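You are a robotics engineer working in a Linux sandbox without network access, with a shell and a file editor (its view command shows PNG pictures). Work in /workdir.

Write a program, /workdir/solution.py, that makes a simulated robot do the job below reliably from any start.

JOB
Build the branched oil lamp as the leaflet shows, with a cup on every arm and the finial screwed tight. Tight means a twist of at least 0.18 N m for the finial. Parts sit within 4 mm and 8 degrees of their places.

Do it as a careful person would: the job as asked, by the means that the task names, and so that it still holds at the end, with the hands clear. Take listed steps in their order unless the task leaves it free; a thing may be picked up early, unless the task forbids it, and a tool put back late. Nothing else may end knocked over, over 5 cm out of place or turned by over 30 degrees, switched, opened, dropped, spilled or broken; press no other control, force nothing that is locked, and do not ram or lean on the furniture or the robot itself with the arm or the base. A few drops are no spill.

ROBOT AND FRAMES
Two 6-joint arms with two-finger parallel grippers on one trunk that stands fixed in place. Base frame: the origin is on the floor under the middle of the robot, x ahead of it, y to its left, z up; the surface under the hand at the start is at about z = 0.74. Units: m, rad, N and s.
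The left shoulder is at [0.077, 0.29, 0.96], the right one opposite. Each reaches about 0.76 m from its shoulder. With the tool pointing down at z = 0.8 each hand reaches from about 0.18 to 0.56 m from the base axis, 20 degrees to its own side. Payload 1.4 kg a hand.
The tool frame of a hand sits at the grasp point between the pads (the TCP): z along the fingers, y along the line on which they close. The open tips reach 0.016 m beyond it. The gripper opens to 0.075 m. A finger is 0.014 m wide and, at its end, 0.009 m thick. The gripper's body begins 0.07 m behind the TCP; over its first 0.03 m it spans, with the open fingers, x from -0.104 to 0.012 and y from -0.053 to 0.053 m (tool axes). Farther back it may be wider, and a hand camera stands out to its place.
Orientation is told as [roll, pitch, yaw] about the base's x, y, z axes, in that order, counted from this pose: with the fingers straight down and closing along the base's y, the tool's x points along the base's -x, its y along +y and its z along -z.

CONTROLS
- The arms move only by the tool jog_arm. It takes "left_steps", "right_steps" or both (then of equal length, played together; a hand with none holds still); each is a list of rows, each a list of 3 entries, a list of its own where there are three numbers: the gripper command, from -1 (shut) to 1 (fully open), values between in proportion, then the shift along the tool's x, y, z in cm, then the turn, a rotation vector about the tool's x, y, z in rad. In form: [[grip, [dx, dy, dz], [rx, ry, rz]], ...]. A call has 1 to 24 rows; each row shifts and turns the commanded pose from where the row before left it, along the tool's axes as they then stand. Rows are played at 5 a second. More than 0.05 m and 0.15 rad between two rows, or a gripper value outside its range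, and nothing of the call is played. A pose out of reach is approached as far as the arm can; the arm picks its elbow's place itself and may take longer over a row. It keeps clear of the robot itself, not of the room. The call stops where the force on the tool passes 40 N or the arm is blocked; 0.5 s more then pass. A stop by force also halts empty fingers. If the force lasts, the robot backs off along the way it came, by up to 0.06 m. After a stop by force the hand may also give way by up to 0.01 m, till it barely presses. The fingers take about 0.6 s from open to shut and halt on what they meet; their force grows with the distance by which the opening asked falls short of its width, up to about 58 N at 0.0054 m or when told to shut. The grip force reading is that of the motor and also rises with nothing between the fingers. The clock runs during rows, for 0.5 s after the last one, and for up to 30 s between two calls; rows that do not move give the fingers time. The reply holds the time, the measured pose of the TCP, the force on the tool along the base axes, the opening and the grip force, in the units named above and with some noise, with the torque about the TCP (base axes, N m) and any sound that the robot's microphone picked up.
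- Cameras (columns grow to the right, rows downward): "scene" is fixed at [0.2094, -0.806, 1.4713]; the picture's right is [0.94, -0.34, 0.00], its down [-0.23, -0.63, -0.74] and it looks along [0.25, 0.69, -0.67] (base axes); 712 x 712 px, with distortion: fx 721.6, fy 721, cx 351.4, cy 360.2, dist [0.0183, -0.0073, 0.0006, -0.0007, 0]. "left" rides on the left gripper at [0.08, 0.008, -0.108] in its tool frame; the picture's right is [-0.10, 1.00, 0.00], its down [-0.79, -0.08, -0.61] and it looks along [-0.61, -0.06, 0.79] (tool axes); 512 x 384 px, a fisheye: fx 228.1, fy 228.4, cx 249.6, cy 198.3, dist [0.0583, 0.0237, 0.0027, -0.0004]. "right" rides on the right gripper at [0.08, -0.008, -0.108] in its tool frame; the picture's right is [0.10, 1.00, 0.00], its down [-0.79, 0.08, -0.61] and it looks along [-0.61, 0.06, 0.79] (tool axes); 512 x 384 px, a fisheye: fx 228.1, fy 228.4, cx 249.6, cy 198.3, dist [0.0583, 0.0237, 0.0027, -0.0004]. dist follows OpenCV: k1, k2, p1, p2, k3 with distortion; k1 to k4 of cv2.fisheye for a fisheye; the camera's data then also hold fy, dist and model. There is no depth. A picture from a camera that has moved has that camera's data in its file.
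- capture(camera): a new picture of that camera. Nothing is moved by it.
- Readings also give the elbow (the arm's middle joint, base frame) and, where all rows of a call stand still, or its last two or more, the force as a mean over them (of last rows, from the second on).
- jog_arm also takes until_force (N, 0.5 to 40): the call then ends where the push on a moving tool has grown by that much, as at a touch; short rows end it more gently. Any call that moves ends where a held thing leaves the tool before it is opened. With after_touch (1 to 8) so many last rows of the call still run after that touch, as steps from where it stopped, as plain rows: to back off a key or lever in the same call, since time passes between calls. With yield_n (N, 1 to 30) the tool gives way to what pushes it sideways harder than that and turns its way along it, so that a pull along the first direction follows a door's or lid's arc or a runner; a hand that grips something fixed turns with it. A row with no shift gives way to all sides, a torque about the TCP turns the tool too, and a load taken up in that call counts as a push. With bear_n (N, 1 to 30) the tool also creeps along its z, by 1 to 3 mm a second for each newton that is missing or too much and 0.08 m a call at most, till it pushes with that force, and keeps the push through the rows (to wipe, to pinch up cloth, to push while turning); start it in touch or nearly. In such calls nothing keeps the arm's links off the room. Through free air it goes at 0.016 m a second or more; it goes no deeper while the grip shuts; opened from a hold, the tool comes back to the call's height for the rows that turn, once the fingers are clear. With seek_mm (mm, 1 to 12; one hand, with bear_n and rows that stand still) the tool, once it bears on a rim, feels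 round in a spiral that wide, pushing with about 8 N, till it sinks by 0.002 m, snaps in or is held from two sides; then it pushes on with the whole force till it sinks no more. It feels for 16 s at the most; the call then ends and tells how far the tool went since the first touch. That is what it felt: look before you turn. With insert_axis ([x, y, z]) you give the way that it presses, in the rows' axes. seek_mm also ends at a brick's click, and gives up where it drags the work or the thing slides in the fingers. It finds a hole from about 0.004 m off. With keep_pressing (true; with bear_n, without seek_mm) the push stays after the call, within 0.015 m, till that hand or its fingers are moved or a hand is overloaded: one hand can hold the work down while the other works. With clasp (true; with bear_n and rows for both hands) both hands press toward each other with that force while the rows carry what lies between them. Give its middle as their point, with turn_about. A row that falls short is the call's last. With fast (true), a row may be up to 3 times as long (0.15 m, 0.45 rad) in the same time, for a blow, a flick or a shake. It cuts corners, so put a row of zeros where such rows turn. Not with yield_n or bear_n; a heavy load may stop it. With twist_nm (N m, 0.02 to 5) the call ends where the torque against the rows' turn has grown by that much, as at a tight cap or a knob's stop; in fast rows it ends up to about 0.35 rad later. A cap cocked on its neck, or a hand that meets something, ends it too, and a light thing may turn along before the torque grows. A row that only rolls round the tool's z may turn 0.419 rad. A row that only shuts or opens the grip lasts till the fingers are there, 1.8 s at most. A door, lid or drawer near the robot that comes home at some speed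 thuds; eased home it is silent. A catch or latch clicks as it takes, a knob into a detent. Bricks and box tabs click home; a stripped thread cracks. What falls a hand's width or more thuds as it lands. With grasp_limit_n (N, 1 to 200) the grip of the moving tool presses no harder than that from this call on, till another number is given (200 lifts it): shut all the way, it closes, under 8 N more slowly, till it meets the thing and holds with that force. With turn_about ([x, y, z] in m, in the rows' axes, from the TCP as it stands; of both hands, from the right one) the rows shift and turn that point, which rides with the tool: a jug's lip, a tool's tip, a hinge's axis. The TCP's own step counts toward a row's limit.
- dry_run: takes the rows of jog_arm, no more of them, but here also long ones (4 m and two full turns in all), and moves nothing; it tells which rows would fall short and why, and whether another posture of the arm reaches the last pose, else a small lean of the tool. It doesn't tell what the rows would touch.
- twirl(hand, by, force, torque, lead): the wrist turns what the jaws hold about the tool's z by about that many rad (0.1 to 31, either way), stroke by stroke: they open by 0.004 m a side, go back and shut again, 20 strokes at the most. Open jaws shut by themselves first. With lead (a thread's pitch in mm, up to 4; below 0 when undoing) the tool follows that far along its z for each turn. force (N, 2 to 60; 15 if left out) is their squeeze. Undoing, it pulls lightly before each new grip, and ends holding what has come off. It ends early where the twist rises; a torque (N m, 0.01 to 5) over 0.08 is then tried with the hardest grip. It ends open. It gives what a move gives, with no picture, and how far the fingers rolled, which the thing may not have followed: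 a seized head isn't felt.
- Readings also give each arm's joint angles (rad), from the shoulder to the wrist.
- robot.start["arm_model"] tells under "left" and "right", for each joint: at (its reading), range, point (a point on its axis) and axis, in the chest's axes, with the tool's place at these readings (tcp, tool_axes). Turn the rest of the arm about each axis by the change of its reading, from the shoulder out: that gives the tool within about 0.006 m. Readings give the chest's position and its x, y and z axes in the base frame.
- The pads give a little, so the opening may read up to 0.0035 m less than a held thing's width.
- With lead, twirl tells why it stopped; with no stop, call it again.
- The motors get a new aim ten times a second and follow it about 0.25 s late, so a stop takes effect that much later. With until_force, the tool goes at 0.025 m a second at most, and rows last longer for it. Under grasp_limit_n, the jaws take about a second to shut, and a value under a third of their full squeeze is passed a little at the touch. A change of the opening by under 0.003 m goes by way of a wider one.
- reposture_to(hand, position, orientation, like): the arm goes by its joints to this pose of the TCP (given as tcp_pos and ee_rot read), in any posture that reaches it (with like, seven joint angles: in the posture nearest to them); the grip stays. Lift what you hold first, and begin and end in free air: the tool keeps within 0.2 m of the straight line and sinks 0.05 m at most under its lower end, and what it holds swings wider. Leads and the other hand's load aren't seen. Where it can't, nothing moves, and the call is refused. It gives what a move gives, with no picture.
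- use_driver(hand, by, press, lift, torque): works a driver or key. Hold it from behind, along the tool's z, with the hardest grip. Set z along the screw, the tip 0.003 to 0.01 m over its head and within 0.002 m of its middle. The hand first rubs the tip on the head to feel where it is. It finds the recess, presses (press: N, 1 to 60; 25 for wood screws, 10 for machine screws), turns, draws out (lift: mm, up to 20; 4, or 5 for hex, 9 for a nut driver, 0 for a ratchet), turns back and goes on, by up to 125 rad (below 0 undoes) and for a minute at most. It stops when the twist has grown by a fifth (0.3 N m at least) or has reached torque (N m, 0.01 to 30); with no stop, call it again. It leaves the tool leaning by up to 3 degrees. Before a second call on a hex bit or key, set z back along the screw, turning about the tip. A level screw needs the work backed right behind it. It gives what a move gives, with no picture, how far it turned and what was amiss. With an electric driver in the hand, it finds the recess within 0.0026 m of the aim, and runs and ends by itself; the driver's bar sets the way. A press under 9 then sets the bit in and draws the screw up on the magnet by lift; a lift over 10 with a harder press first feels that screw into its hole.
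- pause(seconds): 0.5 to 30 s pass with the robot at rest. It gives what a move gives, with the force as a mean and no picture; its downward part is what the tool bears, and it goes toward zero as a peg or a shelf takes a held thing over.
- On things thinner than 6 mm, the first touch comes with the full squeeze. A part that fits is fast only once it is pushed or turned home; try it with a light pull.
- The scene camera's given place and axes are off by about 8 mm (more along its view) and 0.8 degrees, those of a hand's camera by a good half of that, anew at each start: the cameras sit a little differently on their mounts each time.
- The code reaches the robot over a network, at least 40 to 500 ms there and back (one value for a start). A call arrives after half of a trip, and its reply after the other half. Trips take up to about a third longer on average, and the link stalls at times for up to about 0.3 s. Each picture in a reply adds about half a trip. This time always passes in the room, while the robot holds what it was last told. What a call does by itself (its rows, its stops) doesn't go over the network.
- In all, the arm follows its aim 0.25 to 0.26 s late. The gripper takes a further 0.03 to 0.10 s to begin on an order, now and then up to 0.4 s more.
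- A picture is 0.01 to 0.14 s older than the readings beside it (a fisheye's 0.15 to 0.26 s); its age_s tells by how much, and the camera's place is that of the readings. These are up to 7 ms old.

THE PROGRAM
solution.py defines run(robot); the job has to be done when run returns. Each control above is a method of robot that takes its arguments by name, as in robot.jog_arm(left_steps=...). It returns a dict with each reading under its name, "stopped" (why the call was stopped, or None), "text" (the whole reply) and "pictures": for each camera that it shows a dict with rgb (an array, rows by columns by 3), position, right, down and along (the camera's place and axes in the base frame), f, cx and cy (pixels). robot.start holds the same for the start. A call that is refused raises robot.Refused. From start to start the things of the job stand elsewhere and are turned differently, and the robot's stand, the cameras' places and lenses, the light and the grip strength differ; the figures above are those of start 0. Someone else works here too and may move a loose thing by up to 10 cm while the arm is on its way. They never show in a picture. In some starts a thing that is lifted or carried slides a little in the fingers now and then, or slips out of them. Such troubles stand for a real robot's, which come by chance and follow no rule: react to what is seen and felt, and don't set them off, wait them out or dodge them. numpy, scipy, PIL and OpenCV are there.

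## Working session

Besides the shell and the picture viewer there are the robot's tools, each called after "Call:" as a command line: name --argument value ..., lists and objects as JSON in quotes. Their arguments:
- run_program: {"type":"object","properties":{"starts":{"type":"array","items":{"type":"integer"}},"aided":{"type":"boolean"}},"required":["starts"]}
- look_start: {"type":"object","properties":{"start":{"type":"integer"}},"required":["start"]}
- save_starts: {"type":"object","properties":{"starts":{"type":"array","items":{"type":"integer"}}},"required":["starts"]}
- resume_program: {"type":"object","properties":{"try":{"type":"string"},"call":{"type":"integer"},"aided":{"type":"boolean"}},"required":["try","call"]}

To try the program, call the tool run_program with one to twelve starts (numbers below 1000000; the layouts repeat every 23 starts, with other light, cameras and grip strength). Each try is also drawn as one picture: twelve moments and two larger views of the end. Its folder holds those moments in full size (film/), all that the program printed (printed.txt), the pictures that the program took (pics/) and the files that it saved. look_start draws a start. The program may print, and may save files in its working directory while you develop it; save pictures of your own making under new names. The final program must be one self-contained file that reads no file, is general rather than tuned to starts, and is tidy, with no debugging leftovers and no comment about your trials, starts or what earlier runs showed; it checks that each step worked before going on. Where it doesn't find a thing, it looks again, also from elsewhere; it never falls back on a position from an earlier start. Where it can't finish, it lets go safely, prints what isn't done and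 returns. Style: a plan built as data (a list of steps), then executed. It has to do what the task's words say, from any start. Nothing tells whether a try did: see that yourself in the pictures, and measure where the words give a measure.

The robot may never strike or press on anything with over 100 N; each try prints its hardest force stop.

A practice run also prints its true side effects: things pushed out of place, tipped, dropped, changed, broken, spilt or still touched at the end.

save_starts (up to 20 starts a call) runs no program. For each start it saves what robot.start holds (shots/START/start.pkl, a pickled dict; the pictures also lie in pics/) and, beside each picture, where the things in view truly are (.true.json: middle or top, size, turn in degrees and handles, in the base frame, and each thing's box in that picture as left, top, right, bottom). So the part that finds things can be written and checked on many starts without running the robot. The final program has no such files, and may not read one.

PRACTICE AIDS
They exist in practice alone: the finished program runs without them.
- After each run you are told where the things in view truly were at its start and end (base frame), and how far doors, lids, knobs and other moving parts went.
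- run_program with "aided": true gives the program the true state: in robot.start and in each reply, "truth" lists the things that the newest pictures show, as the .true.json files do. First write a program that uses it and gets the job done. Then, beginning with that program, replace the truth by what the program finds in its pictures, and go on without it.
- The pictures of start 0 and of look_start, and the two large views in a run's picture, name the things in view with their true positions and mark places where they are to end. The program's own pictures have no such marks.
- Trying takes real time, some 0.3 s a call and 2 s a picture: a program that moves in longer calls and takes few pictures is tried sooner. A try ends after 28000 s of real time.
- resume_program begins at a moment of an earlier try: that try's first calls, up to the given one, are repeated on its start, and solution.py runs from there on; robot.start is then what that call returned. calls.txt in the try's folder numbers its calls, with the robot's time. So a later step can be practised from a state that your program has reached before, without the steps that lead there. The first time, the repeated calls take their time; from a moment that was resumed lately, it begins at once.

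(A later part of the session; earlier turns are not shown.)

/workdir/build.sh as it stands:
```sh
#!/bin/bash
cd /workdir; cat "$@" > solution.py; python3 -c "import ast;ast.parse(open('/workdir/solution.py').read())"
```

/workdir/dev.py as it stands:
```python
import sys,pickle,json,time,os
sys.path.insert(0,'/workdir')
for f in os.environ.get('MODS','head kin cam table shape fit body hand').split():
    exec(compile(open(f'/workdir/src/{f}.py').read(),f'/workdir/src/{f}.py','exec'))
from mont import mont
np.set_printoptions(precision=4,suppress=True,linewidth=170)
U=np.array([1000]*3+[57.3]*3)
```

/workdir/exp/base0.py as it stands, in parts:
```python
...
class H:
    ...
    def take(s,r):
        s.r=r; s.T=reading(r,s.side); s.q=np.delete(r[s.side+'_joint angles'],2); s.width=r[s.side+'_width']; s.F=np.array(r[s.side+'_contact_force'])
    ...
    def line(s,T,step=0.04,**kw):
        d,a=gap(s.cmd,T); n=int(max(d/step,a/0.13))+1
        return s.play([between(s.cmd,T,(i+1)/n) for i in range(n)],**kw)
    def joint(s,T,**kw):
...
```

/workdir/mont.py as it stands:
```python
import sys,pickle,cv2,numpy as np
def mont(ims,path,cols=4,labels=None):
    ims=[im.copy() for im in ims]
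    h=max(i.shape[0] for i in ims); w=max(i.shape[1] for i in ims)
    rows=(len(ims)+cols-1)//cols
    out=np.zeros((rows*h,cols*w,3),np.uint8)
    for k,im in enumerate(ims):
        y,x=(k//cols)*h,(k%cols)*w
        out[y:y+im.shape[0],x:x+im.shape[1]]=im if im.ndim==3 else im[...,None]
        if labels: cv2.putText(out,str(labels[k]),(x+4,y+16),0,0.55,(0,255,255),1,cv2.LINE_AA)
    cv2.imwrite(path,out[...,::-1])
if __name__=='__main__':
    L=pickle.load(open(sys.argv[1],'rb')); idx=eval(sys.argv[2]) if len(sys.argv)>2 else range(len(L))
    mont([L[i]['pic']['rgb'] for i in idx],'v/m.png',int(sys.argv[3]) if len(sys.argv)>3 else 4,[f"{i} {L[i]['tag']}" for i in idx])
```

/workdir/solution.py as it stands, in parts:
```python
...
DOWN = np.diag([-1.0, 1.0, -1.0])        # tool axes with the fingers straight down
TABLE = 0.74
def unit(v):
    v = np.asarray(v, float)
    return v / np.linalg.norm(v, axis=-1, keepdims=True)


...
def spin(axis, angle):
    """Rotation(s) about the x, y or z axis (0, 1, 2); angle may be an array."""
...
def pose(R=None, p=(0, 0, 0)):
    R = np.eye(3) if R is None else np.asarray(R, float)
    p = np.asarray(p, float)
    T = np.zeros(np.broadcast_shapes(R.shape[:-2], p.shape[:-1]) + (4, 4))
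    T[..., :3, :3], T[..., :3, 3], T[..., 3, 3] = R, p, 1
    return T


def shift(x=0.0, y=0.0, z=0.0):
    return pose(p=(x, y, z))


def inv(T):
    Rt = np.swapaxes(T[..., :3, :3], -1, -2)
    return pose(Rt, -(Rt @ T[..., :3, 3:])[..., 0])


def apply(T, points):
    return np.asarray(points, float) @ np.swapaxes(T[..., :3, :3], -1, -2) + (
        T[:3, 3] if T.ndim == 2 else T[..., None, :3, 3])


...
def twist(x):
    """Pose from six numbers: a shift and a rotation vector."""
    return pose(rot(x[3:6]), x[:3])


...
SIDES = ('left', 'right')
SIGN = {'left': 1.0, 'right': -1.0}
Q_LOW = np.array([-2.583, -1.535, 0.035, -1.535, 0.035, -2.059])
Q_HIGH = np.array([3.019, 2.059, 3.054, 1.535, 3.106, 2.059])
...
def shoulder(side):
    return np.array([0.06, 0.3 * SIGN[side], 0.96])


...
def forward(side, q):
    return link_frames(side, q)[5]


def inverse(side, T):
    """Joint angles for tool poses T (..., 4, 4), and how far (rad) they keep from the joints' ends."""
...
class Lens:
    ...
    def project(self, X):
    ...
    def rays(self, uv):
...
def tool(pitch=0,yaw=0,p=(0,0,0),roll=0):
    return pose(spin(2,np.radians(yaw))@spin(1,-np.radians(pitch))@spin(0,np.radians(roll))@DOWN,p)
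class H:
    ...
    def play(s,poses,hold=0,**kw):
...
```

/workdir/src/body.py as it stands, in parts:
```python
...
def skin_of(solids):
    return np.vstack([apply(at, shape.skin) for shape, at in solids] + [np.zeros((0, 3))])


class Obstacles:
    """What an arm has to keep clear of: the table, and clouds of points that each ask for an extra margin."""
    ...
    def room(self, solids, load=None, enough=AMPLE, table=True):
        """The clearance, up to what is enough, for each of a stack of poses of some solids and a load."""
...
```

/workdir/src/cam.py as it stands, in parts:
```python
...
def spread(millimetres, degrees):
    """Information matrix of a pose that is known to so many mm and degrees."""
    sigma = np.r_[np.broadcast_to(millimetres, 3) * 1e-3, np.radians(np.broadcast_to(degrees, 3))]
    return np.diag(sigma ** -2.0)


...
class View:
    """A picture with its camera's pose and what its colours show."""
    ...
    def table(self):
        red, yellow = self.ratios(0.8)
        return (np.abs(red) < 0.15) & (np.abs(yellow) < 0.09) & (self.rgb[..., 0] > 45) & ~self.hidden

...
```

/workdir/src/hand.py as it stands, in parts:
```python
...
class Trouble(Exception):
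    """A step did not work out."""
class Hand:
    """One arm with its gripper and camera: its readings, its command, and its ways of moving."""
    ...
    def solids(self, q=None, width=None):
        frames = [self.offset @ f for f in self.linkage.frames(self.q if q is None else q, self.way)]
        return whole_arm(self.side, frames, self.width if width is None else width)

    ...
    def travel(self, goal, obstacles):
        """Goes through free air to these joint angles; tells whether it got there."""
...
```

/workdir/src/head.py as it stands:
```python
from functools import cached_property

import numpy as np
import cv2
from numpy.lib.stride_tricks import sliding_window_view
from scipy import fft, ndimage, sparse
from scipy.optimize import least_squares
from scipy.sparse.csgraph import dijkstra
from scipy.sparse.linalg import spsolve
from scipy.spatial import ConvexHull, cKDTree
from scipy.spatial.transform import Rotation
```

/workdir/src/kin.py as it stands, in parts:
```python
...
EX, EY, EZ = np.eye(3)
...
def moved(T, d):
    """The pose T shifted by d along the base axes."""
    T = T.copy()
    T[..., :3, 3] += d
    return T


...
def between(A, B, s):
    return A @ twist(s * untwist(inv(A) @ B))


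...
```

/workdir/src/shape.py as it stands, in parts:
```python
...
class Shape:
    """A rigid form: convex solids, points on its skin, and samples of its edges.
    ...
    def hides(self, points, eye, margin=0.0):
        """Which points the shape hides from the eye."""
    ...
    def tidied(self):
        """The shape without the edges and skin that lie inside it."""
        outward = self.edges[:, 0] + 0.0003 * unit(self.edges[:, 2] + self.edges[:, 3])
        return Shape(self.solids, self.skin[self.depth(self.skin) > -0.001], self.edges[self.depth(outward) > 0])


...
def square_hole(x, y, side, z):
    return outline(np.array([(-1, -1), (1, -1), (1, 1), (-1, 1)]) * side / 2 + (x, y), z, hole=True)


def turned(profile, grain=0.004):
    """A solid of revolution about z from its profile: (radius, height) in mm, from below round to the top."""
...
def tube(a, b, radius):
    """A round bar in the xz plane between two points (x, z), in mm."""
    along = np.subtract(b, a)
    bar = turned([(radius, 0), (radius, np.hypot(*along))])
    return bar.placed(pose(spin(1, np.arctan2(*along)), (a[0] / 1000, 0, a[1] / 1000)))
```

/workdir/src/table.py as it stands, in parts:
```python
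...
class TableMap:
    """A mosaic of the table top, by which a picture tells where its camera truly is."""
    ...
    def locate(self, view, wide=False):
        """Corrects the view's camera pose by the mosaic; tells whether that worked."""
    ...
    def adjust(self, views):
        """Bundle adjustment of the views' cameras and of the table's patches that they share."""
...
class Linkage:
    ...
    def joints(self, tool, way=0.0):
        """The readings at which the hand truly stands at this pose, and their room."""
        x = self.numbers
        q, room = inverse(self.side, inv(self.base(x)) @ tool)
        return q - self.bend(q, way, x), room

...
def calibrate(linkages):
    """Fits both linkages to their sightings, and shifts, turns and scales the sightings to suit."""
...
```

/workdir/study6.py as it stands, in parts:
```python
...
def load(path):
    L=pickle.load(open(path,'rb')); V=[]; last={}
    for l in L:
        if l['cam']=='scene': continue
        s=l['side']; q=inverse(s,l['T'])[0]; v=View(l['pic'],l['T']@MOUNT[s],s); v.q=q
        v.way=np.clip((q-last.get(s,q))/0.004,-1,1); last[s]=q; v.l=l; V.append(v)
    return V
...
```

```bash
cd /workdir; export OMP_NUM_THREADS=1
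cat > src/parts.py <<'E'


# ---------------------------------------------------------------- the parts (mm; each stands on its origin)

def lamp_arm(reach):
    """An arm; its origin is where the block sits on the hub, and x points to the cup."""
    bends = [(0, 7), (0.33 * reach, 16), (0.61 * reach, 6.3), (0.96 * reach, 6.3), (reach, 18), (reach, 22)]
    shape = box(7, 7, (-16, 0)) + box(11.5, 11.5, (0, 16))
    for a, b in zip(bends, bends[1:]):
        shape += tube(a, b, 3.2)
    seat = turned([(0, 21), (5, 21), (9.5, 24), (9.5, 25), (2.5, 25), (2.5, 33), (0, 33)])
    return (shape + seat.placed(shift(x=reach / 1000))).tidied()


def hub(lobes):
    shape = box(58, 22, (0, 18)) + (box(22, 58, (0, 18)) if lobes == 4 else Shape())
    for k in range(lobes):
        shape += square_hole(20, 0, 8, 18).placed(pose(spin(2, 2 * np.pi * k / lobes)))
    return (shape + square_hole(0, 0, 9, 18)).tidied()


def make_shapes():
    return {
        'foot': turned([(0, 0), (73, 0), (73, 6), (14, 18), (0, 18)], 0.006),
        'rod': box(8, 8, (18, 206)) + turned([(3.5, 206), (3.5, 218), (0, 218)]),
        'dish': turned([(0, 0), (50, 0), (61, 12), (59, 12), (50, 3), (11.5, 3), (11.5, 22), (6.3, 22), (6.3, 18)], 0.005),
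        'short baluster': turned([(0, 0), (12, 0), (12.5, 3), (16.5, 9), (18, 15), (16.5, 21), (12.5, 27), (12, 30), (6.3, 30), (6.3, 26)]),
        'tall baluster': turned([(0, 0), (12.5, 0), (12, 5), (9.5, 12), (10, 19), (13.5, 30), (10, 41), (9.5, 48), (12, 55), (12.5, 60), (6.3, 60), (6.3, 56)]),
        'cross hub': hub(4), 'straight hub': hub(2), 'long arm': lamp_arm(85), 'short arm': lamp_arm(49),
        'cup': turned([(0, 0), (10, 0), (10, 3), (7, 7), (8, 10), (15, 14), (19, 20), (20.5, 28), (19, 28), (17, 19), (8, 13), (0, 12)]),
        'bowl': turned([(0, 0), (14, 0), (11, 8), (11, 18), (24, 24), (30, 32), (30, 40), (28, 40), (22, 28), (11, 24), (11, 40), (6.3, 40), (6.3, 36)]),
        'finial': turned([(0, 0), (16, 0), (16, 11), (9, 15), (9, 18), (13, 25), (1, 48), (0, 48)]),
    }


SHAPES = make_shapes()
E
cat > src/eyes.py <<'E'


# ---------------------------------------------------------------- looking

SURVEY = np.radians([[59, 1, 104, 73, 115, -83], [47, 15, 93, 30, 103, -106], [25, 37, 48, 72, 125, 94],
                     [2, -19, 115, 63, 75, 43], [-31, 34, 59, 72, 71, 95], [-40, 23, 78, 34, 90, 97],
                     [-1, 34, 53, 73, 69, -74], [-29, -21, 115, 65, 78, -79], [-36, 37, 46, 78, 74, -91],
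                     [-60, 18, 72, 68, 68, -91]])
PARKED = np.radians([-50, -10, 100, 65, 90, 0])


class Eyes:
    """Takes pictures with the hands' cameras and tells where they were taken from."""

    def __init__(self, robot, hands):
        self.robot, self.hands, self.map = robot, hands, None

    def capture(self, hand):
        picture = self.robot.capture(camera=hand.side)['pictures'][hand.side]
        view = View(picture, hand.tool @ hand.linkage.mount, hand.side)
        view.q, view.way, hand.lens = hand.q, hand.way, view.lens
        own = hand.solids()
        view.robot = own[:6] + own[8:] + hand.other.solids()
        view.robot += [(h.load.shape, h.tool @ h.linkage.mount @ h.load.at) for h in self.hands if h.load]
        covered = np.zeros(view.hidden.shape, np.uint8)
        for shape, at in view.robot:
            X = apply(inv(view.at) @ at, shape.skin)
            X = X[X[:, 2] > 0.15 * np.linalg.norm(X, axis=1)]
            if len(X) > 2:
                cv2.fillConvexPoly(covered, cv2.convexHull(view.lens.project(X).round().astype(np.int32)), 1)
        view.hidden = cv2.dilate(covered, np.ones((7, 7), np.uint8)) > 0
        return view

    def chart(self, views):
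        """Makes the table's map from first pictures, and learns from them how the arms truly stand."""
        self.map = TableMap()
        placed = [max(views[:4], key=lambda v: v.table().sum())]
        self.map.add(placed[0])
        for view in views + views:
            if view not in placed and self.map.locate(view, wide=True):
                self.map.add(view)
                placed.append(view)
        if any(sum(v.side == hand.side for v in placed) < 4 for hand in self.hands):
            raise Trouble('the pictures of the table do not fit together')
        for _ in range(2):
            self.map.adjust(placed)
            for hand in self.hands:
                hand.linkage.sightings = [v for v in placed if v.side == hand.side]
            calibrate([hand.linkage for hand in self.hands])
            self.map = TableMap()
            for view in placed:
                self.map.add(view)
        for view in placed:
            view.information = spread(0.4, 0.08)
        return placed

    def look(self, hand):
        """A new picture; where the table tells its place, the hand's place is corrected too."""
        view = self.capture(hand)
        view.information = spread(1.5, 0.3)
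        if self.map.locate(view):
            hand.linkage.sightings.append(view)
            hand.offset = view.at @ inv(hand.linkage.tool(hand.q, hand.way) @ hand.linkage.mount)
        return view

    def viewpoint(self, hand, target, obstacles, blockers, distance, liking, radius=0.03):
        """Joint angles from which the hand's camera sees the target freely, from a direction that is liked."""
        rng, n = np.random.default_rng(len(hand.linkage.sightings)), 6000
        q = rng.uniform(Q_LOW + 0.15, Q_HIGH - 0.15, (n, 6))
        q[:, :3], q[:, 3] = (0, 0, 1.5), rng.uniform(-1.0, 2.1, n)
        heading = np.arctan2(*(target - shoulder(hand.side))[1::-1])
        q[:, 0] = -SIGN[hand.side] * heading + rng.uniform(-0.6, 0.6, n)
        cameras = forward(hand.side, q) @ hand.linkage.mount
        span = distance * (1 + 0.9 * rng.random(n) ** 2)
        rim = np.minimum(radius / span * 228, 70)
        pixels = np.c_[rng.uniform(150, 350, n), rng.uniform(12 + rim, 160 - rim)]
        toward = -np.einsum('nij,nj->ni', cameras[:, :3, :3], hand.lens.rays(pixels))
        cameras[:, :3, 3] = target + span[:, None] * toward
        q, reach = hand.linkage.joints(cameras @ inv(hand.linkage.mount))
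        cost = np.log(span / distance) - liking(toward) + 0.5 * np.linalg.norm((q - hand.q) * hand.LEVER, axis=1)
        order = np.nonzero((reach > 0.12) & (cameras[:, 2, 3] > TABLE + 0.035))[0]
        probes = target + np.vstack([np.zeros(3), 0.3 * radius * np.eye(3), -0.3 * radius * np.eye(3)[:2]])
        for k in order[np.argsort(cost[order])][:250]:
            if any(shape.hides(apply(inv(at), probes), apply(inv(at), cameras[k, :3, 3])).any() for shape, at in blockers):
                continue
            if hand.room(obstacles, q[k:k + 1], enough=0.016)[0] >= 0.016:
                yield q[k]
E
sed -i 's/body hand/body hand parts eyes/' dev.py
cat > exp/base1.py <<'E'
import pickle, time
LOG=[]
np.set_printoptions(precision=4,suppress=True,linewidth=170)
U=np.array([1000]*3+[57.3]*3)
def keep(view,tag,hand,**k):
    LOG.append(dict(tag=tag,side=hand.side,view=dict(rgb=view.rgb,lens=(view.lens.f,view.lens.c,view.lens.k),at=view.at,information=view.information,q=view.q,way=view.way,located=view.marks is not None,hidden=np.packbits(view.hidden)),
        hands={h.side:dict(q=h.q,way=h.way,width=h.width,tool=h.tool,numbers=h.linkage.numbers,command=h.command) for h in (hand,hand.other)},**k))
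def save(**k): pickle.dump(dict(log=LOG,**k),open('log.pkl','wb'))
def robot_cloud(hand): return (np.vstack([skin_of(hand.other.solids()),TRUNK]),0.015)
def begin(robot):
    hands=[Hand(robot,s) for s in SIDES]; hands[0].other,hands[1].other=hands[1],hands[0]
    eyes=Eyes(robot,hands); views=[]
    roof=np.vstack([box((250,650),(-280,150),(950,958),0.02).skin,box((650,660),1600,(740,1200),0.03).skin])
    t0=time.time()
    print('park',hands[1].travel(PARKED,Obstacles((roof,0),robot_cloud(hands[1]))))
    for h in hands:
        O=Obstacles((roof,0),robot_cloud(h))
        for q in SURVEY:
            if h.travel(q,O): views.append(eyes.capture(h))
            else: print('no survey pose',np.degrees(q),h.reply['text'][-300:])
        h.travel(PARKED,O)
    print('survey',time.time()-t0); t0=time.time()
    placed=eyes.chart(views); print('chart',time.time()-t0,len(placed),len(views))
    for v in placed: keep(v,'survey',hands[SIDES.index(v.side)])
    return hands,eyes,placed
def tool_pose(pitch=0,yaw=0,p=(0,0,0),roll=0):
    return pose(spin(2,np.radians(yaw))@spin(1,-np.radians(pitch))@spin(0,np.radians(roll))@DOWN,p)
E
cat > exp/e3.py <<'E'
def run(robot):
  try:
    hands,eyes,views=begin(robot); L,R=hands
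    tr=robot.start['truth']; pts=[]
    for t in tr:
        s=np.array(t['size'])*1000
        if t['name']=='lamp foot': pts.append(apply(pose(p=t['centre'][:2]+[TABLE]),(SHAPES['foot']+SHAPES['rod']).skin)); continue
        if 'arm' in t['name']: s[1]=55;s[2]=50 if t['tilt']<45 else 22
        pts.append(apply(pose(spin(2,np.radians(t['yaw'])),t['centre']),box(*s,0.008).skin))
    for c,s in (((0.512,-0.385,0.76),(60,60,42)),((0.59,-0.335,0.765),(32,32,50)),((0.359,0.189,0.765),(70,70,50)),((0.3,0.34,0.755),(42,42,30)),((0.52,0.35,0.75),(290,150,24)),((0.76,0.1,0.88),(80,400,280))):
        pts.append(box(*s,0.01).skin+c)
    pts=np.vstack(pts)
    def shots(h,name,p,r,dist,elevs):
        O=Obstacles((pts,0),robot_cloud(h)); used=[]
        for e in elevs:
            like=lambda d:-5*np.abs(np.arcsin(d[:,2])-np.radians(e))-sum(1.5*np.exp(-((d-u)**2).sum(1)/0.3) for u in used)
            t0=time.time()
            for n,q in enumerate(eyes.viewpoint(h,np.array(p),O,h.other.solids(),dist,like,r)):
                if h.travel(q,O):
                    v=eyes.look(h); keep(v,name,h,target=p); d=v.at[:3,3]-p; used.append(unit(d))
                    print(name,e,n,'dist %.3f el %.0f'%(np.linalg.norm(d),np.degrees(np.arcsin(unit(d)[2]))),v.marks is not None,'%.1fs'%(time.time()-t0),np.degrees(h.q-q).round(1)); break
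                print('  failed',h.reply['text'][-250:].replace('\n',' ') if 'reach' in h.reply['text'] or h.reply['stopped'] else '')
                if n>3: break
    shots(R,'tall',(0.416,-0.326,0.77),0.035,0.085,(10,15,60))
    shots(R,'short',(0.441,-0.484,0.755),0.02,0.07,(20,25,65))
    shots(R,'bowl',(0.512,-0.385,0.76),0.035,0.09,(10,20,70))
    shots(R,'finial',(0.59,-0.335,0.765),0.03,0.08,(10,20))
    shots(R,'dish',(0.699,-0.294,0.75),0.06,0.14,(10,45))
    shots(R,'cross',(0.481,-0.2,0.75),0.035,0.1,(40,75))
    shots(R,'straight',(0.362,-0.164,0.75),0.035,0.1,(40,75))
    shots(R,'foot',(0.49,-0.04,0.75),0.07,0.16,(10,50))
    shots(R,'rodtop',(0.49,-0.04,0.945),0.02,0.06,(0,10,55))
    R.travel(PARKED,Obstacles((pts,0),robot_cloud(R)))
    shots(L,'cup',(0.377,-0.016,0.754),0.025,0.07,(10,20,70))
    shots(L,'long',(0.336,0.092,0.747),0.05,0.11,(25,60,85))
    shots(L,'long2',(0.521,0.146,0.747),0.05,0.11,(60,85))
    shots(L,'shortarm',(0.359,0.189,0.76),0.04,0.09,(15,25,70))
    shots(L,'rack',(0.542,0.384,0.766),0.04,0.1,(15,45))
    shots(L,'leaf',(0.78,0.1,0.87),0.06,0.17,(35,))
    # fine steps
    O=Obstacles((pts,0),robot_cloud(L))
    L.travel(L.joints(tool_pose(0,0,(0.40,0.2,0.9)))[0],O); q0=inverse('left',L.command)[0]; rec=[]
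    sg=np.array([1,1,-1,1,1,1])
    for a in list(np.arange(0,1.21,0.15))+list(np.arange(1.05,-0.61,-0.15))+list(np.arange(-0.45,1.0,0.15))+[2,3,3.15,3.3,2,1,1.9,1.0]:
        L.play([forward('left',q0+sg*np.radians(a))]); rec.append(np.r_[a,sg*np.degrees(L.q-q0),L.force])
    # the gripper seen by the other camera
    TL=tool_pose(20,-30,(0.36,0.12,1.03)); L.travel(L.joints(TL)[0],O); L.opening=0.03; L.play([],rest=3)
    keep(eyes.look(L),'self',L)
    O=Obstacles((pts,0),robot_cloud(R)); T=L.tool
    for want in ((0,-1,0),(1,-0.2,0.2),(-1,-0.5,0.4),(0,-0.5,1)):
        w=T[:3,:3]@unit(want); p=apply(T,[-0.02,0,-0.04])
        for n,q in enumerate(eyes.viewpoint(R,p,O,[],0.15,lambda d:5*d@w,0.06)):
            if R.travel(q,O): keep(eyes.look(R),'gripper',R); break
            print('  failed',R.reply['text'][-250:].replace('\n',' '))
            if n>3: break
    print(np.array(rec).round(2))
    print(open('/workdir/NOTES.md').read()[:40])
  finally: save()
E
cat > mk.sh <<'E'
#!/bin/bash
cd /workdir; f=""; for m in ${MODS:-head kin cam table shape fit body hand parts eyes}; do f="$f src/$m.py"; done; ./build.sh $f "$@"
E
chmod +x mk.sh; ./mk.sh exp/base1.py exp/e3.py; time python3 -c "
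import solution as s
for k,v in s.SHAPES.items(): print(k,len(v.solids),len(v.skin),len(v.edges))"
cat > mock.py <<'E'
import pickle,numpy as np,solution as S
class Mock:
    class Refused(Exception): pass
    def __init__(s,n=0):
        s.start=pickle.load(open(f'/workdir/shots/{n}/start.pkl','rb')); s.r=dict(s.start); s.calls=0
        s.T={k:S.pose(S.Rotation.from_euler('xyz',s.r[k+'_ee_rot']).as_matrix()@S.DOWN,s.r[k+'_tcp_pos']) for k in S.SIDES}
    def jog_arm(s,**k):
        s.calls+=1
        for side in S.SIDES:
            for g,d,r in k.get(side+'_steps',[]):
                assert np.linalg.norm(d)<=5 and np.linalg.norm(r)<=0.15
                s.T[side]=s.T[side]@S.twist(np.r_[np.array(d)/100,r]); s.r[side+'_width']=0.0375*(g+1)
            s.r[side+'_tcp_pos']=s.T[side][:3,3]; s.r[side+'_ee_rot']=S.Rotation.from_matrix(s.T[side][:3,:3]@S.DOWN).as_euler('xyz')
        return dict(s.r,stopped=None,text='')
    def capture(s,camera): return s.start
if __name__=='__main__':
    import json
    m=Mock(); m.start['truth']=json.load(open('shots/0/pics/000_scene.true.json'))['things']
    def chart(self,v): self.map=S.TableMap(); return v
    S.Eyes.chart=chart; S.save=lambda **k:0
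    S.run(m); print(m.calls)
E
ls shots/0/pics; time python3 mock.py | head -60 | cut -c1-150
```

```text
foot 2 1110 5772
rod 2 411 576
dish 2 1284 3072
short baluster 6 308 1040
tall baluster 8 401 1280
cross hub 2 590 476
straight hub 1 330 248
long arm 10 321 1573
short arm 10 265 1168
cup 6 484 1188
bowl 5 886 2688
finial 5 343 1260
000_left.json
000_left.png
000_left.true.json
000_right.json
000_right.png
000_right.true.json
000_scene.json
000_scene.png
000_scene.true.json
park True
survey 0.4273543357849121
chart 0.00011873245239257812 20 20
tall 10 0 dist 0.086 el 10 False 0.1s [ 0.1 -0.   0.1 -0.2 -0.   0.3]
tall 15 0 dist 0.090 el 15 False 0.1s [ 0.1 -0.3 -0.1  0.5  0.1  0.1]
tall 60 0 dist 0.101 el 61 False 0.2s [ 0.   0.3 -0.3  0.3 -0.1 -0. ]
short 20 0 dist 0.070 el 23 False 0.3s [-0.  -0.   0.  -0.1  0.   0. ]
short 25 0 dist 0.073 el 27 False 0.1s [ 0.  -0.1 -0.1  0.1 -0.1 -0. ]
bowl 10 0 dist 0.113 el 11 False 0.2s [ 0.  -0.   0.  -0.1  0.1  0. ]
bowl 20 0 dist 0.090 el 20 False 0.1s [-0.   0.1 -0.1  0.1  0.1  0. ]
bowl 70 0 dist 0.155 el 69 False 0.3s [-0.  -0.1  0.1 -0.1 -0.  -0. ]
finial 10 0 dist 0.080 el 11 False 0.1s [-0.1  0.1  0.1 -0.2  0.  -0. ]
finial 20 0 dist 0.142 el 21 False 0.4s [-0.  -0.1  0.1  0.2 -0.  -0.1]
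dish 10 0 dist 0.171 el 12 False 0.2s [-0.   0.1 -0.   0.2  0.  -0. ]
dish 45 0 dist 0.223 el 46 False 0.1s [-0.  -0.1  0.1 -0.1  0.1 -0. ]
cross 40 0 dist 0.102 el 40 False 0.1s [ 0.   0.1  0.1 -0.2  0.1  0.1]
cross 75 0 dist 0.179 el 79 False 0.4s [ 0.   0.1  0.  -0.2  0.1  0.1]
straight 40 0 dist 0.101 el 40 False 0.1s [ 0.   0.1  0.  -0.3  0.1 -0. ]
straight 75 0 dist 0.159 el 75 False 0.2s [-0.   0.2 -0.1  0.1  0.   0. ]
foot 10 0 dist 0.171 el 11 False 0.2s [-0.   0.   0.   0.   0.   0.2]
foot 50 0 dist 0.223 el 51 False 0.2s [-0.  -0.  -0.1  0.1 -0.1  0. ]
rodtop 0 0 dist 0.064 el -1 False 0.1s [ 0.   0.1  0.  -0.1  0.   0. ]
rodtop 10 0 dist 0.061 el 9 False 0.1s [-0.  -0.   0.1 -0.  -0.  -0.1]
rodtop 55 0 dist 0.062 el 54 False 0.1s [ 0.  -0.1  0.1  0.  -0.1 -0.1]
cup 10 0 dist 0.125 el 14 False 0.4s [ 0.1 -0.3 -0.   0.3  0.   0.2]
cup 20 0 dist 0.130 el 22 False 0.4s [ 0.1 -0.2 -0.1  0.2 -0.1 -0. ]
cup 70 0 dist 0.120 el 65 False 0.5s [ 0.  -0.2 -0.   0.1 -0.1 -0. ]
long 25 0 dist 0.111 el 26 False 0.1s [-0.  -0.2  0.  -0.1  0.  -0. ]
long 60 0 dist 0.130 el 59 False 0.1s [-0.   0.1 -0.1  0.1 -0.  -0. ]
long 85 0 dist 0.198 el 84 False 0.2s [ 0.   0.1  0.1 -0.1  0.1  0. ]
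long2 60 0 dist 0.163 el 62 False 0.3s [ 0.  -0.   0.1 -0.1 -0.   0. ]
long2 85 0 dist 0.207 el 79 False 0.2s [ 0.   0.1 -0.   0.   0.1  0.1]
shortarm 15 0 dist 0.092 el 12 False 0.4s [ 0.   0.   0.  -0.2  0.  -0. ]
shortarm 25 0 dist 0.091 el 26 False 0.2s [ 0.1 -0.1 -0.1  0.1 -0.1 -0. ]
shortarm 70 0 dist 0.148 el 71 False 0.4s [ 0.1  0.1 -0.1  0.1  0.   0. ]
rack 15 0 dist 0.158 el 16 False 0.6s [ 0.  -0.1  0.1 -0.2  0.   0.1]
rack 45 0 dist 0.175 el 46 False 0.3s [ 0.1 -0.1 -0.1  0.1  0.1  0. ]
leaf 35 0 dist 0.304 el 30 False 0.2s [ 0.   0.   0.1 -0.1 -0.   0. ]
[[ 0.   -0.02  0.16 -0.13 -0.08 -0.09  0.11 -0.8   1.3   0.2 ]
 [ 0.15  0.13  0.31  0.02  0.07  0.05  0.26 -0.8   1.3   0.2 ]
 [ 0.3   0.28  0.46  0.17  0.22  0.2   0.41 -0.8   1.3   0.2 ]
 [ 0.45  0.43  0.61  0.33  0.37  0.35  0.56 -0.8   1.3   0.2 ]
 [ 0.6   0.58  0.76  0.48  0.52  0.5   0.71 -0.8   1.3   0.2 ]
 [ 0.75  0.73  0.91  0.63  0.68  0.65  0.86 -0.8   1.3   0.2 ]
 [ 0.9   0.88  1.06  0.78  0.83  0.8   1.01 -0.8   1.3   0.2 ]
 [ 1.05  1.03  1.21  0.93  0.98  0.95  1.16 -0.8   1.3   0.2 ]
 [ 1.2   1.18  1.36  1.08  1.13  1.1   1.31 -0.8   1.3   0.2 ]
 [ 1.05  1.03  1.21  0.93  0.98  0.95  1.16 -0.8   1.3   0.2 ]
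 [ 0.9   0.88  1.06  0.78  0.83  0.8   1.01 -0.8   1.3   0.2 ]
 [ 0.75  0.73  0.91  0.63  0.68  0.65  0.86 -0.8   1.3   0.2 ]
 [ 0.6   0.58  0.76  0.48  0.52  0.5   0.71 -0.8   1.3   0.2 ]
 [ 0.45  0.43  0.61  0.33  0.37  0.35  0.56 -0.8   1.3   0.2 ]
 [ 0.3   0.28  0.46  0.17  0.22  0.2   0.41 -0.8   1.3   0.2 ]
 [ 0.15  0.13  0.31  0.02  0.07  0.05  0.26 -0.8   1.3   0.2 ]
 [-0.   -0.02  0.16 -0.13 -0.08 -0.09  0.11 -0.8   1.3   0.2 ]
 [-0.15 -0.17  0.01 -0.28 -0.23 -0.24 -0.04 -0.8   1.3   0.2 ]
 [-0.3  -0.32 -0.14 -0.43 -0.38 -0.39 -0.19 -0.8   1.3   0.2 ]
 [-0.45 -0.47 -0.29 -0.58 -0.53 -0.54 -0.34 -0.8   1.3   0.2 ]
 [-0.6  -0.62 -0.44 -0.73 -0.68 -0.69 -0.49 -0.8   1.3   0.2 ]
 [-0.45 -0.47 -0.29 -0.58 -0.53 -0.54 -0.34 -0.8   1.3   0.2 ]
real	0m0.775s
user	0m0.686s
sys	0m0.080s

real	0m10.754s
user	0m10.467s
sys	0m0.319s
```

Call:
run_program --starts '[0]' --aided true

```text
start 0: the program ran to its end; ended at 317 s after 166 calls; force stops 0; side effects: none; picture: runs/006_start0/film.png
truly, at the start (base frame, m): lamp foot middle [0.49, -0.04, 0.849], turned -90.0 degrees; drip dish middle [0.699, -0.294, 0.751], turned 126.0 degrees; short baluster middle [0.441, -0.484, 0.755], turned -53.0 degrees; cross hub middle [0.481, -0.2, 0.749], turned -50.0 degrees; long lamp arm middle [0.521, 0.146, 0.747], turned -10.0 degrees; oil cup middle [0.377, -0.016, 0.754], turned -92.0 degrees; long lamp arm middle [0.684, 0.34, 0.747], turned 108.0 degrees; oil cup middle [0.461, 0.231, 0.754], turned -161.0 degrees; long lamp arm middle [0.677, 0.215, 0.748], turned 133.0 degrees; oil cup middle [0.642, -0.082, 0.754], turned -145.0 degrees; long lamp arm middle [0.336, 0.092, 0.747], turned -26.0 degrees; oil cup middle [0.668, 0.058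, 0.754], turned -154.0 degrees; tall baluster middle [0.416, -0.326, 0.77], turned 58.0 degrees; straight hub middle [0.362, -0.164, 0.749], turned -88.0 degrees; short lamp arm middle [0.542, 0.384, 0.766], turned -89.0 degrees; oil cup middle [0.668, 0.141, 0.754], turned 155.0 degrees
truly, at the end (base frame, m): lamp foot middle [0.49, -0.04, 0.849], turned -90.0 degrees; drip dish middle [0.699, -0.294, 0.751], turned 126.0 degrees; short baluster middle [0.441, -0.484, 0.755], turned -53.0 degrees; cross hub middle [0.481, -0.2, 0.749], turned -50.0 degrees; long lamp arm middle [0.521, 0.146, 0.747], turned -10.0 degrees; oil cup middle [0.377, -0.016, 0.754], turned -92.0 degrees; long lamp arm middle [0.684, 0.34, 0.747], turned 108.0 degrees; oil cup middle [0.461, 0.231, 0.754], turned -161.0 degrees; long lamp arm middle [0.677, 0.215, 0.748], turned 133.0 degrees; oil cup middle [0.642, -0.082, 0.754], turned -145.0 degrees; long lamp arm middle [0.336, 0.092, 0.747], turned -26.0 degrees; oil cup middle [0.668, 0.058, 0.754], turned -154.0 degrees; tall baluster middle [0.416, -0.326, 0.77], turned 58.0 degrees; straight hub middle [0.362, -0.164, 0.749], turned -88.0 degrees; short lamp arm middle [0.542, 0.384, 0.766], turned -89.0 degrees; oil cup middle [0.668, 0.141, 0.754], turned 155.0 degrees
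 0.73   0.81   0.74   0.54  -1.1    0.7    0.7 ]
 [  0.9    0.71   0.83   0.76   0.81   0.7    0.59  -2.1    1.3    0.6 ]
 [  1.05   0.71   0.83   0.76   0.81   0.7    0.59  -1.9    0.8   -0.7 ]
 [  1.2    0.99   0.87   0.78   0.87   0.98   0.76   0.2   -0.3   -0.4 ]
 [  1.05   0.81   1.02   0.86   0.99   1.04   0.8   -9.5    2.3   -1.9 ]
 [  0.9    0.89   1.     0.88   0.96   0.94   0.77   0.3   -0.2    0.2 ]
 [  0.75   0.8    1.     0.91   0.98   0.95   0.68  -0.2    0.1    0.7 ]
 [  0.6    0.67   1.     0.92   0.97   0.65   0.67  -1.5    0.    -0.3 ]
 [  0.45   0.59   0.82   0.39   0.44   0.7    0.58   2.1   -1.     0.8 ]
 [  0.3    0.55   0.78   0.33   0.42   0.7    0.55   0.5   -0.6    0.4 ]
 [  0.15   0.29   0.81   0.36   0.47   0.4    0.29   2.8   -1.2    0.8 ]
 [ -0.     0.13   0.76   0.33   0.49   0.41   0.13   6.    -2.9   -0.2 ]
 [ -0.15  -0.14   0.36  -0.03   0.06   0.01  -0.02   4.1   -0.6    1.  ]
 [ -0.3   -0.12   0.38  -0.05   0.02   0.    -0.01   3.    -1.2    0.5 ]
 [ -0.45  -0.23   0.2   -0.33  -0.08   0.01  -0.11  -1.1    0.6   -1.8 ]
 [ -0.6   -0.53  -0.16  -0.49  -0.34  -0.4   -0.41   4.8   -1.8    0.6 ]
 [ -0.45  -0.23  -0.18  -0.74  -0.35  -0.22  -0.34  -8.5    3.1   -1.9 ]
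 [ -0.3   -0.38  -0.12  -0.52  -0.38  -0.29  -0.37  -0.1   -0.3   -0.8 ]
 [ -0.15  -0.29  -0.11  -0.47  -0.34  -0.29  -0.29   0.6   -0.4    0.1 ]
 [ -0.    -0.19  -0.22  -0.56  -0.2   -0.03  -0.19  -6.3    1.9   -1.8 ]
 [  0.15  -0.14  -0.14  -0.29  -0.19  -0.04  -0.13  -2.1    0.9   -0.9 ]
 [  0.3    0.29   0.03  -0.16   0.06   0.36   0.17  -3.5    1.3   -1.5 ]
 [  0.45   0.37   0.18  -0.01  -0.03   0.26   0.26  -5.9    2.4   -1.  ]
 [  0.6    0.48   0.13  -0.02  -0.09   0.35   0.36   2.    -0.4    0.2 ]
 [  0.75   0.42   0.61   0.45   0.53   0.46   0.53 -10.6    1.7   -2.3 ]
 [  0.9    0.59   0.63   0.45   0.42   0.55   0.59  -2.8    1.    -0.8 ]
 [  2.     1.86   1.83   1.56   1.6    1.93   1.86 -10.8    4.4   -1.6 ]
 [  3.     2.8    2.82   2.58   2.67   2.82   2.68  -3.9    1.4   -1.1 ]
 [  3.15   2.86   2.83   2.58   2.66   2.82   2.85   2.3   -0.5   -0.3 ]
 [  3.3    3.09   3.05   2.82   2.82   3.01   2.96  -2.     0.8   -0.3 ]
 [  2.     2.     2.59   2.14   2.13   2.13   1.76  11.1   -3.5    1.  ]
 [  1.     1.07   1.61   1.18   1.48   1.35   0.83   4.2   -1.6   -2.5 ]
 [  1.9    1.68   1.71   1.23   1.6    1.87   1.56 -10.8    3.8   -2.  ]
 [  1.     1.03   1.5    1.02   1.06   1.1    0.9   10.1   -3.9    0.9 ]]
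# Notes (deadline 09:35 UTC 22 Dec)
Leaf
```

```bash
cd /workdir; export OMP_NUM_THREADS=1; head -50 runs/006_start0/printed.txt | cut -c1-160; cat > lg.py <<'E'
def mkview(e):
    d=e['view']; f,c,k=d['lens']
    v=View(dict(rgb=d['rgb'],f=f[0],fy=f[1],cx=c[0],cy=c[1],dist=k,model='fisheye'),d['at'],e['side']); v.information=d['information']; v.q,v.way=d['q'],d['way']
    v.hidden=np.unpackbits(d['hidden']).reshape(384,512).astype(bool); v.located=d['located']; v.e=e; v.tag=e['tag']; return v
def loadlog(p):
    D=pickle.load(open(p if p.endswith('pkl') else p+'/log.pkl','rb')); return [mkview(e) for e in D['log']],D
E
echo "exec(open('/workdir/lg.py').read())" >> dev.py
cat > s11.py <<'E'
exec(open('/workdir/dev.py').read())
V,D=loadlog('runs/006_start0'); ims=[];lab=[]
for i,v in enumerate(V):
    if 'target' in v.e and v.tag in('tall','short','bowl','finial','dish','foot','rodtop','cup','shortarm','rack'):
        c=np.array(v.e['target']); z=unit(c-v.at[:3,3]); y=-unit(EZ-z*z[2]); x=np.cross(y,z); half={'dish':.07,'foot':.08,'rodtop':.022,'cup':.028,'short':.025}.get(v.tag,.04)
        if z[2]<-0.6 and v.tag not in('rodtop','cup','bowl'): continue
        u,w=np.meshgrid(*[np.linspace(-half,half,300)]*2)
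        ims.append(cv2.remap(v.rgb,v.pixels(c+u[...,None]*x+w[...,None]*y).astype(np.float32),None,cv2.INTER_CUBIC)); lab.append(f'{i} {v.tag}')
mont(ims,'v/m.png',5,lab)
E
python3 s11.py
```

```text
park True
survey 47.97189974784851
chart 7.808489799499512 20 20
tall 10 0 dist 0.092 el 13 True 5.4s [-0.3 -0.6 -0.3  0.6  0.2  0.2]
tall 15 0 dist 0.083 el 16 False 3.8s [-0.3  0.  -0.4  0.  -0.2 -0. ]
tall 60 0 dist 0.107 el 62 True 2.9s [ 0.  -0.5  0.2 -0.6  0.1  0.1]
short 20 0 dist 0.093 el 21 False 2.7s [-0.  -0.3 -0.5  0.7 -0.  -0.1]
short 25 0 dist 0.116 el 27 True 3.1s [ 0.  -0.4  0.3 -0.3  0.   0.6]
bowl 10 0 dist 0.113 el 13 False 4.5s [-0.1  0.  -0.   0.1 -0.3  0.1]
bowl 20 0 dist 0.133 el 22 True 2.4s [ 0.2  0.2 -0.4 -0.7  0.7 -0.1]
bowl 70 0 dist 0.152 el 68 True 2.6s [ 0.1  0.3 -0.5  0.3 -0.3  0.2]
finial 10 0 dist 0.106 el 9 True 2.6s [-0.1 -0.2  0.1  1.3 -0.6  0.5]
finial 20 0 dist 0.113 el 16 True 2.1s [ 0.2  0.6  0.2 -0.3  0.  -0.3]
dish 10 0 dist 0.207 el 10 True 2.0s [ 0.  -0.3 -0.1  0.5  0.4  0.3]
dish 45 0 dist 0.235 el 44 True 2.6s [ 0.2  0.6  0.4 -0.4  0.1  0.3]
cross 40 0 dist 0.111 el 41 True 2.4s [ 0.1 -0.3 -0.   0.2 -0.4 -0.3]
cross 75 0 dist 0.153 el 74 True 2.5s [ 0.1 -0.4  0.5 -0.6  0.3 -0.1]
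straight 40 0 dist 0.100 el 40 True 2.1s [-0.3 -0.1 -0.2  0.6 -0.6 -0.3]
straight 75 0 dist 0.152 el 73 True 3.8s [-0.1 -0.   0.1 -0.2  0.3  0.4]
foot 10 0 dist 0.252 el 11 True 2.8s [ 0.1 -0.2 -0.2  0.1 -0.2 -0.1]
foot 50 0 dist 0.189 el 50 True 2.7s [-0.1 -0.5  0.3 -0.  -0.3 -0.1]
rodtop 0 0 dist 0.061 el -3 True 1.9s [-0.1  0.4  0.3 -0.3  0.   0.5]
rodtop 10 0 dist 0.062 el 11 False 2.4s [ 0.  -0.2  0.2 -0.2  0.9  0.2]
rodtop 55 0 dist 0.063 el 54 True 2.9s [ 0.1 -0.3  0.3 -0.3 -0.1 -0.4]
long 25 0 dist 0.112 el 27 True 3.5s [-0.4 -0.7 -0.3  0.9  0.1 -0.2]
long 60 0 dist 0.120 el 62 True 2.3s [-0.  -0.5 -0.1  0.3  0.   0.4]
long 85 0 dist 0.167 el 73 True 2.6s [-0.2 -0.3  0.1 -0.2 -0.1 -0. ]
long2 60 0 dist 0.181 el 59 True 2.4s [ 0.1 -0.3  0.1  0.4  0.1 -0.3]
long2 85 0 dist 0.189 el 60 True 3.3s [ 0.1 -0.4  0.1 -0.  -0.4 -0.2]
shortarm 15 0 dist 0.090 el 17 True 2.3s [-0.2 -0.6 -0.   0.2 -0.3  0.3]
shortarm 25 0 dist 0.094 el 25 True 2.7s [-0.   0.   0.1 -0.2  0.6 -0.2]
rack 15 0 dist 0.138 el 17 True 3.0s [ 0.  -0.2 -0.1  0.1 -0.  -0.1]
rack 45 0 dist 0.182 el 46 True 2.6s [ 0.1  0.1  0.2 -0.4  0.  -0.2]
leaf 35 0 dist 0.310 el 37 True 2.0s [0.1 0.3 0.1 0.2 0.2 0.3]
[[  0.     0.13  -0.06  -0.1   -0.12   0.27   0.14   0.48  -0.34   0.28]
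 [  0.15   0.31   0.07   0.04   0.12   0.44   0.31  -3.6    1.3   -1.2 ]
 [  0.3    0.28   0.01  -0.04  -0.03   0.36   0.28  -1.8    0.6   -0.2 ]
 [  0.45   0.33   0.2    0.15   0.07   0.33   0.22   0.     0.1    0.4 ]
 [  0.6    0.38   0.18   0.1    0.03   0.33   0.26  -0.4    0.6    0.9 ]
 [  0.75   0.66   0.69   0.73   0.81   0.74   0.54  -1.1    0.7    0.7 ]
 [  0.9    0.71   0.83   0.76   0.81   0.7    0.59  -2.1    1.3    0.6 ]
 [  1.05   0.71   0.83   0.76   0.81   0.7    0.59  -1.9    0.8   -0.7 ]
 [  1.2    0.99   0.87   0.78   0.87   0.98   0.76   0.2   -0.3   -0.4 ]
 [  1.05   0.81   1.02   0.86   0.99   1.04   0.8   -9.5    2.3   -1.9 ]
 [  0.9    0.89   1.     0.88   0.96   0.94   0.77   0.3   -0.2    0.2 ]
 [  0.75   0.8    1.     0.91   0.98   0.95   0.68  -0.2    0.1    0.7 ]
 [  0.6    0.67   1.     0.92   0.97   0.65   0.67  -1.5    0.    -0.3 ]
 [  0.45   0.59   0.82   0.39   0.44   0.7    0.58   2.1   -1.     0.8 ]
 [  0.3    0.55   0.78   0.33   0.42   0.7    0.55   0.5   -0.6    0.4 ]
 [  0.15   0.29   0.81   0.36   0.47   0.4    0.29   2.8   -1.2    0.8 ]
```

View /workdir/v/m.png

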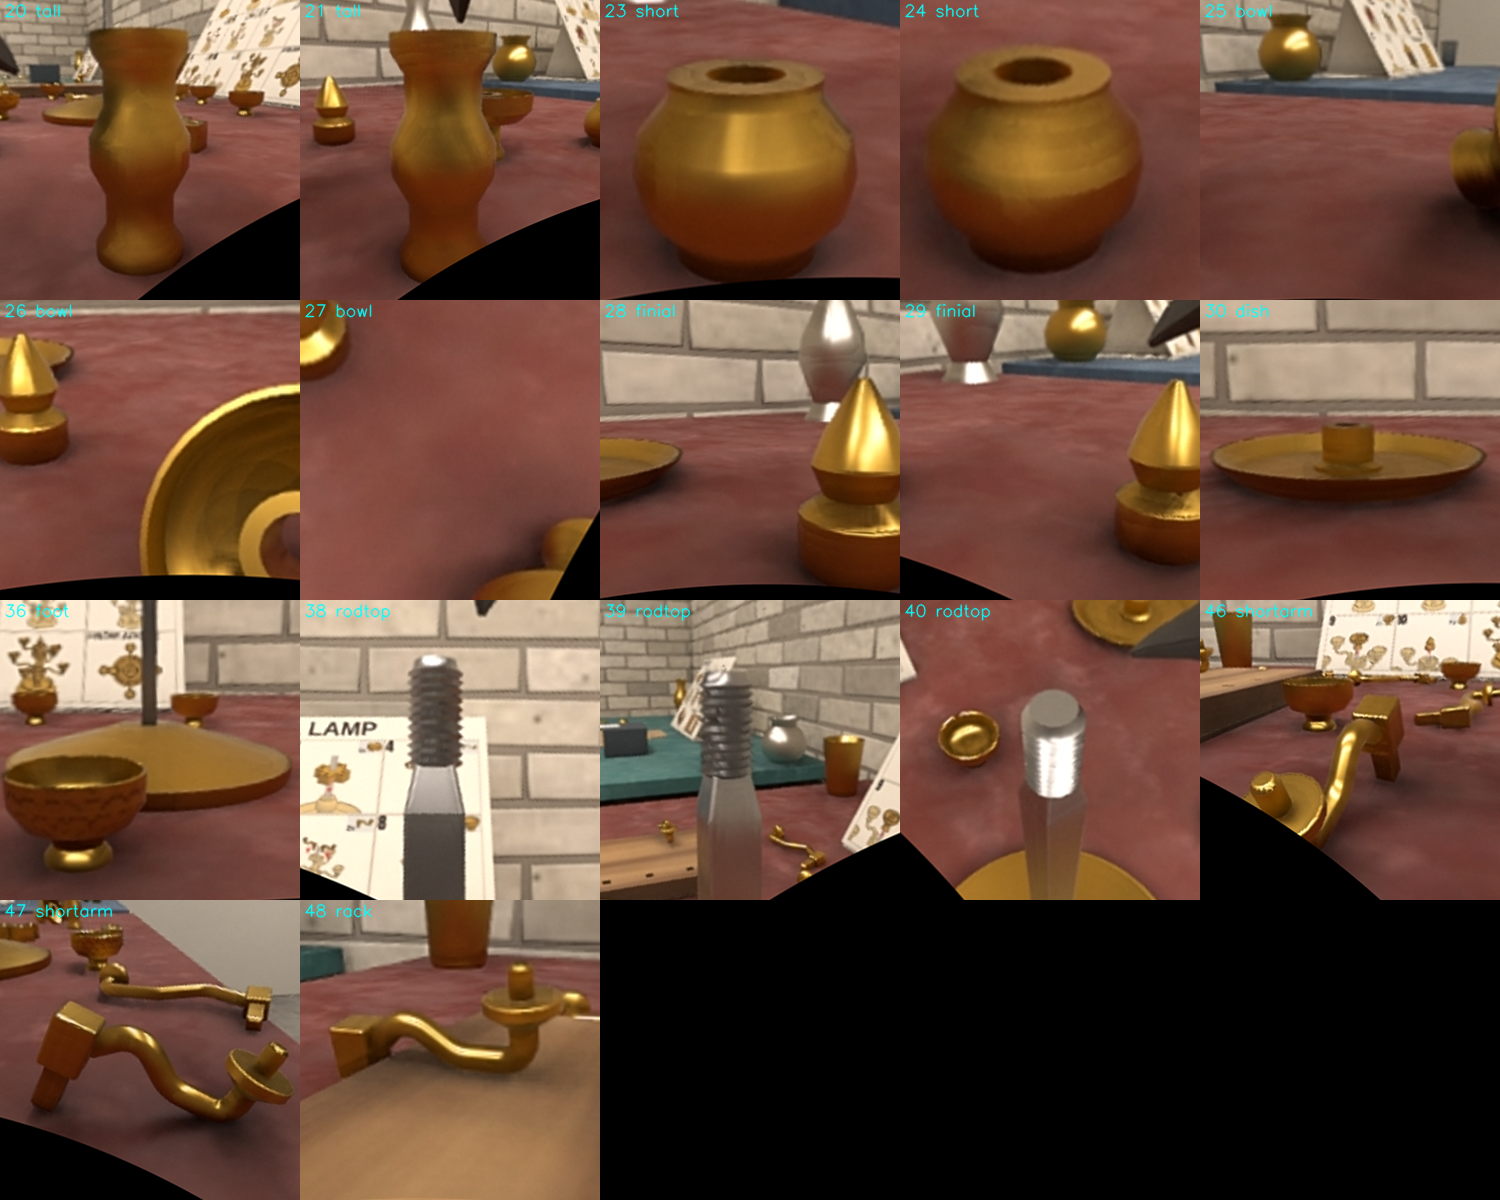

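```bash
cd /workdir; export OMP_NUM_THREADS=1; cat > exp/e4.py <<'E'
def run(robot):
    L=H(robot,'left'); rec={}
    T0=tool(0,0,(0.40,0.2,0.9)); L.joint(moved(T0,(0,0,0.08))); L.line(T0,hold=2)
    def p(): return np.r_[(L.T[:3,3]-T0[:3,3])*1000,L.F]
    for ax in range(3):
        r=[]
        for a in list(np.arange(0.5,5.1,0.5))+list(np.arange(4.5,-0.1,-0.5)):
            L.play([moved(T0,np.eye(3)[ax]*a/1000)]); r.append(np.r_[a,p()])
        rec['ax%d'%ax]=r
    r=[]
    L.play([moved(T0,(0.004,0.004,0))]); r.append(np.r_[0,p()])
    for i in range(3): L.take(robot.pause(seconds=0.5)); r.append(np.r_[1,p()])
    for i in range(3): L.play([L.cmd]); r.append(np.r_[2,p()])
    L.play([L.cmd],hold=10); r.append(np.r_[3,p()])
    rec['hold']=r
    for name,n in (('fast',1),('mid',5),('slow',15)):
        r=[]
        for a in (0,0,0.5,1,1.5,1,0.5,0):
            T=moved(T0,(a/1000,a/1000,0)); up=moved(T,(0,0,0.015))
            L.play([up,up]+[between(up,T,(i+1)/n) for i in range(n)],hold=1); r.append(np.r_[a,p()])
        rec[name]=r
    r=[]
    for a in (0,0,0.5,1,1.5,1,0.5,0):
        T=moved(T0,(a/1000,a/1000,0)); q=inverse('left',T)[0]
        L.play([forward('left',q+np.radians(0.9*(1-i/10)*(-1)**(i//2))) for i in range(10)]+[T]); r.append(np.r_[a,p()])
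    rec['dither']=r
    r=[]
    for tx,ty in ((2,1),(-1,2),(0,0)):
        goal=T0[:3,3]+(tx/1000,ty/1000,0)
        for i in range(6):
            L.play([moved(L.cmd,0.7*(goal-L.T[:3,3]))]); r.append(np.r_[i,p()-(tx,ty,0,0,0,0)])
    rec['servo']=r
    np.set_printoptions(precision=1,suppress=True,linewidth=200)
    pickle.dump(rec,open('rec.pkl','wb'))
E
./build.sh src/head.py src/kin.py exp/base0.py exp/e4.py; tail -n +1 runs/006_start0/calls.txt | sed -n '84,92p;150,170p' | cut -c1-140; python3 - <<'E'
exec(open('/workdir/dev.py').read())
V,D=loadlog('runs/006_start0'); print([v.tag for v in V[48:]]); print(np.degrees(V[41].e['hands']['right']['q']))
E
```

```text
84 183.8 s jog_arm
85 183.9 s capture
86 188.4 s jog_arm
87 188.5 s capture
88 191.8 s jog_arm
89 191.9 s capture
90 195.3 s jog_arm
91 195.5 s capture
92 200.3 s jog_arm
150 286.6 s jog_arm
151 287.5 s jog_arm
152 288.4 s jog_arm
153 289.2 s jog_arm
154 290.1 s jog_arm
155 292.1 s jog_arm
156 293.6 s jog_arm
157 293.8 s capture
158 298.9 s jog_arm
159 299.0 s capture
160 304.4 s jog_arm
161 304.5 s capture
162 310.2 s jog_arm
163 311.3 s jog_arm
164 311.4 s capture
165 316.6 s jog_arm
166 316.7 s capture
['rack', 'rack', 'leaf', 'self', 'gripper', 'gripper', 'gripper', 'gripper']
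[-49.9181 -10.1306 100.2354  64.3984  90.2807  -0.0122]
```

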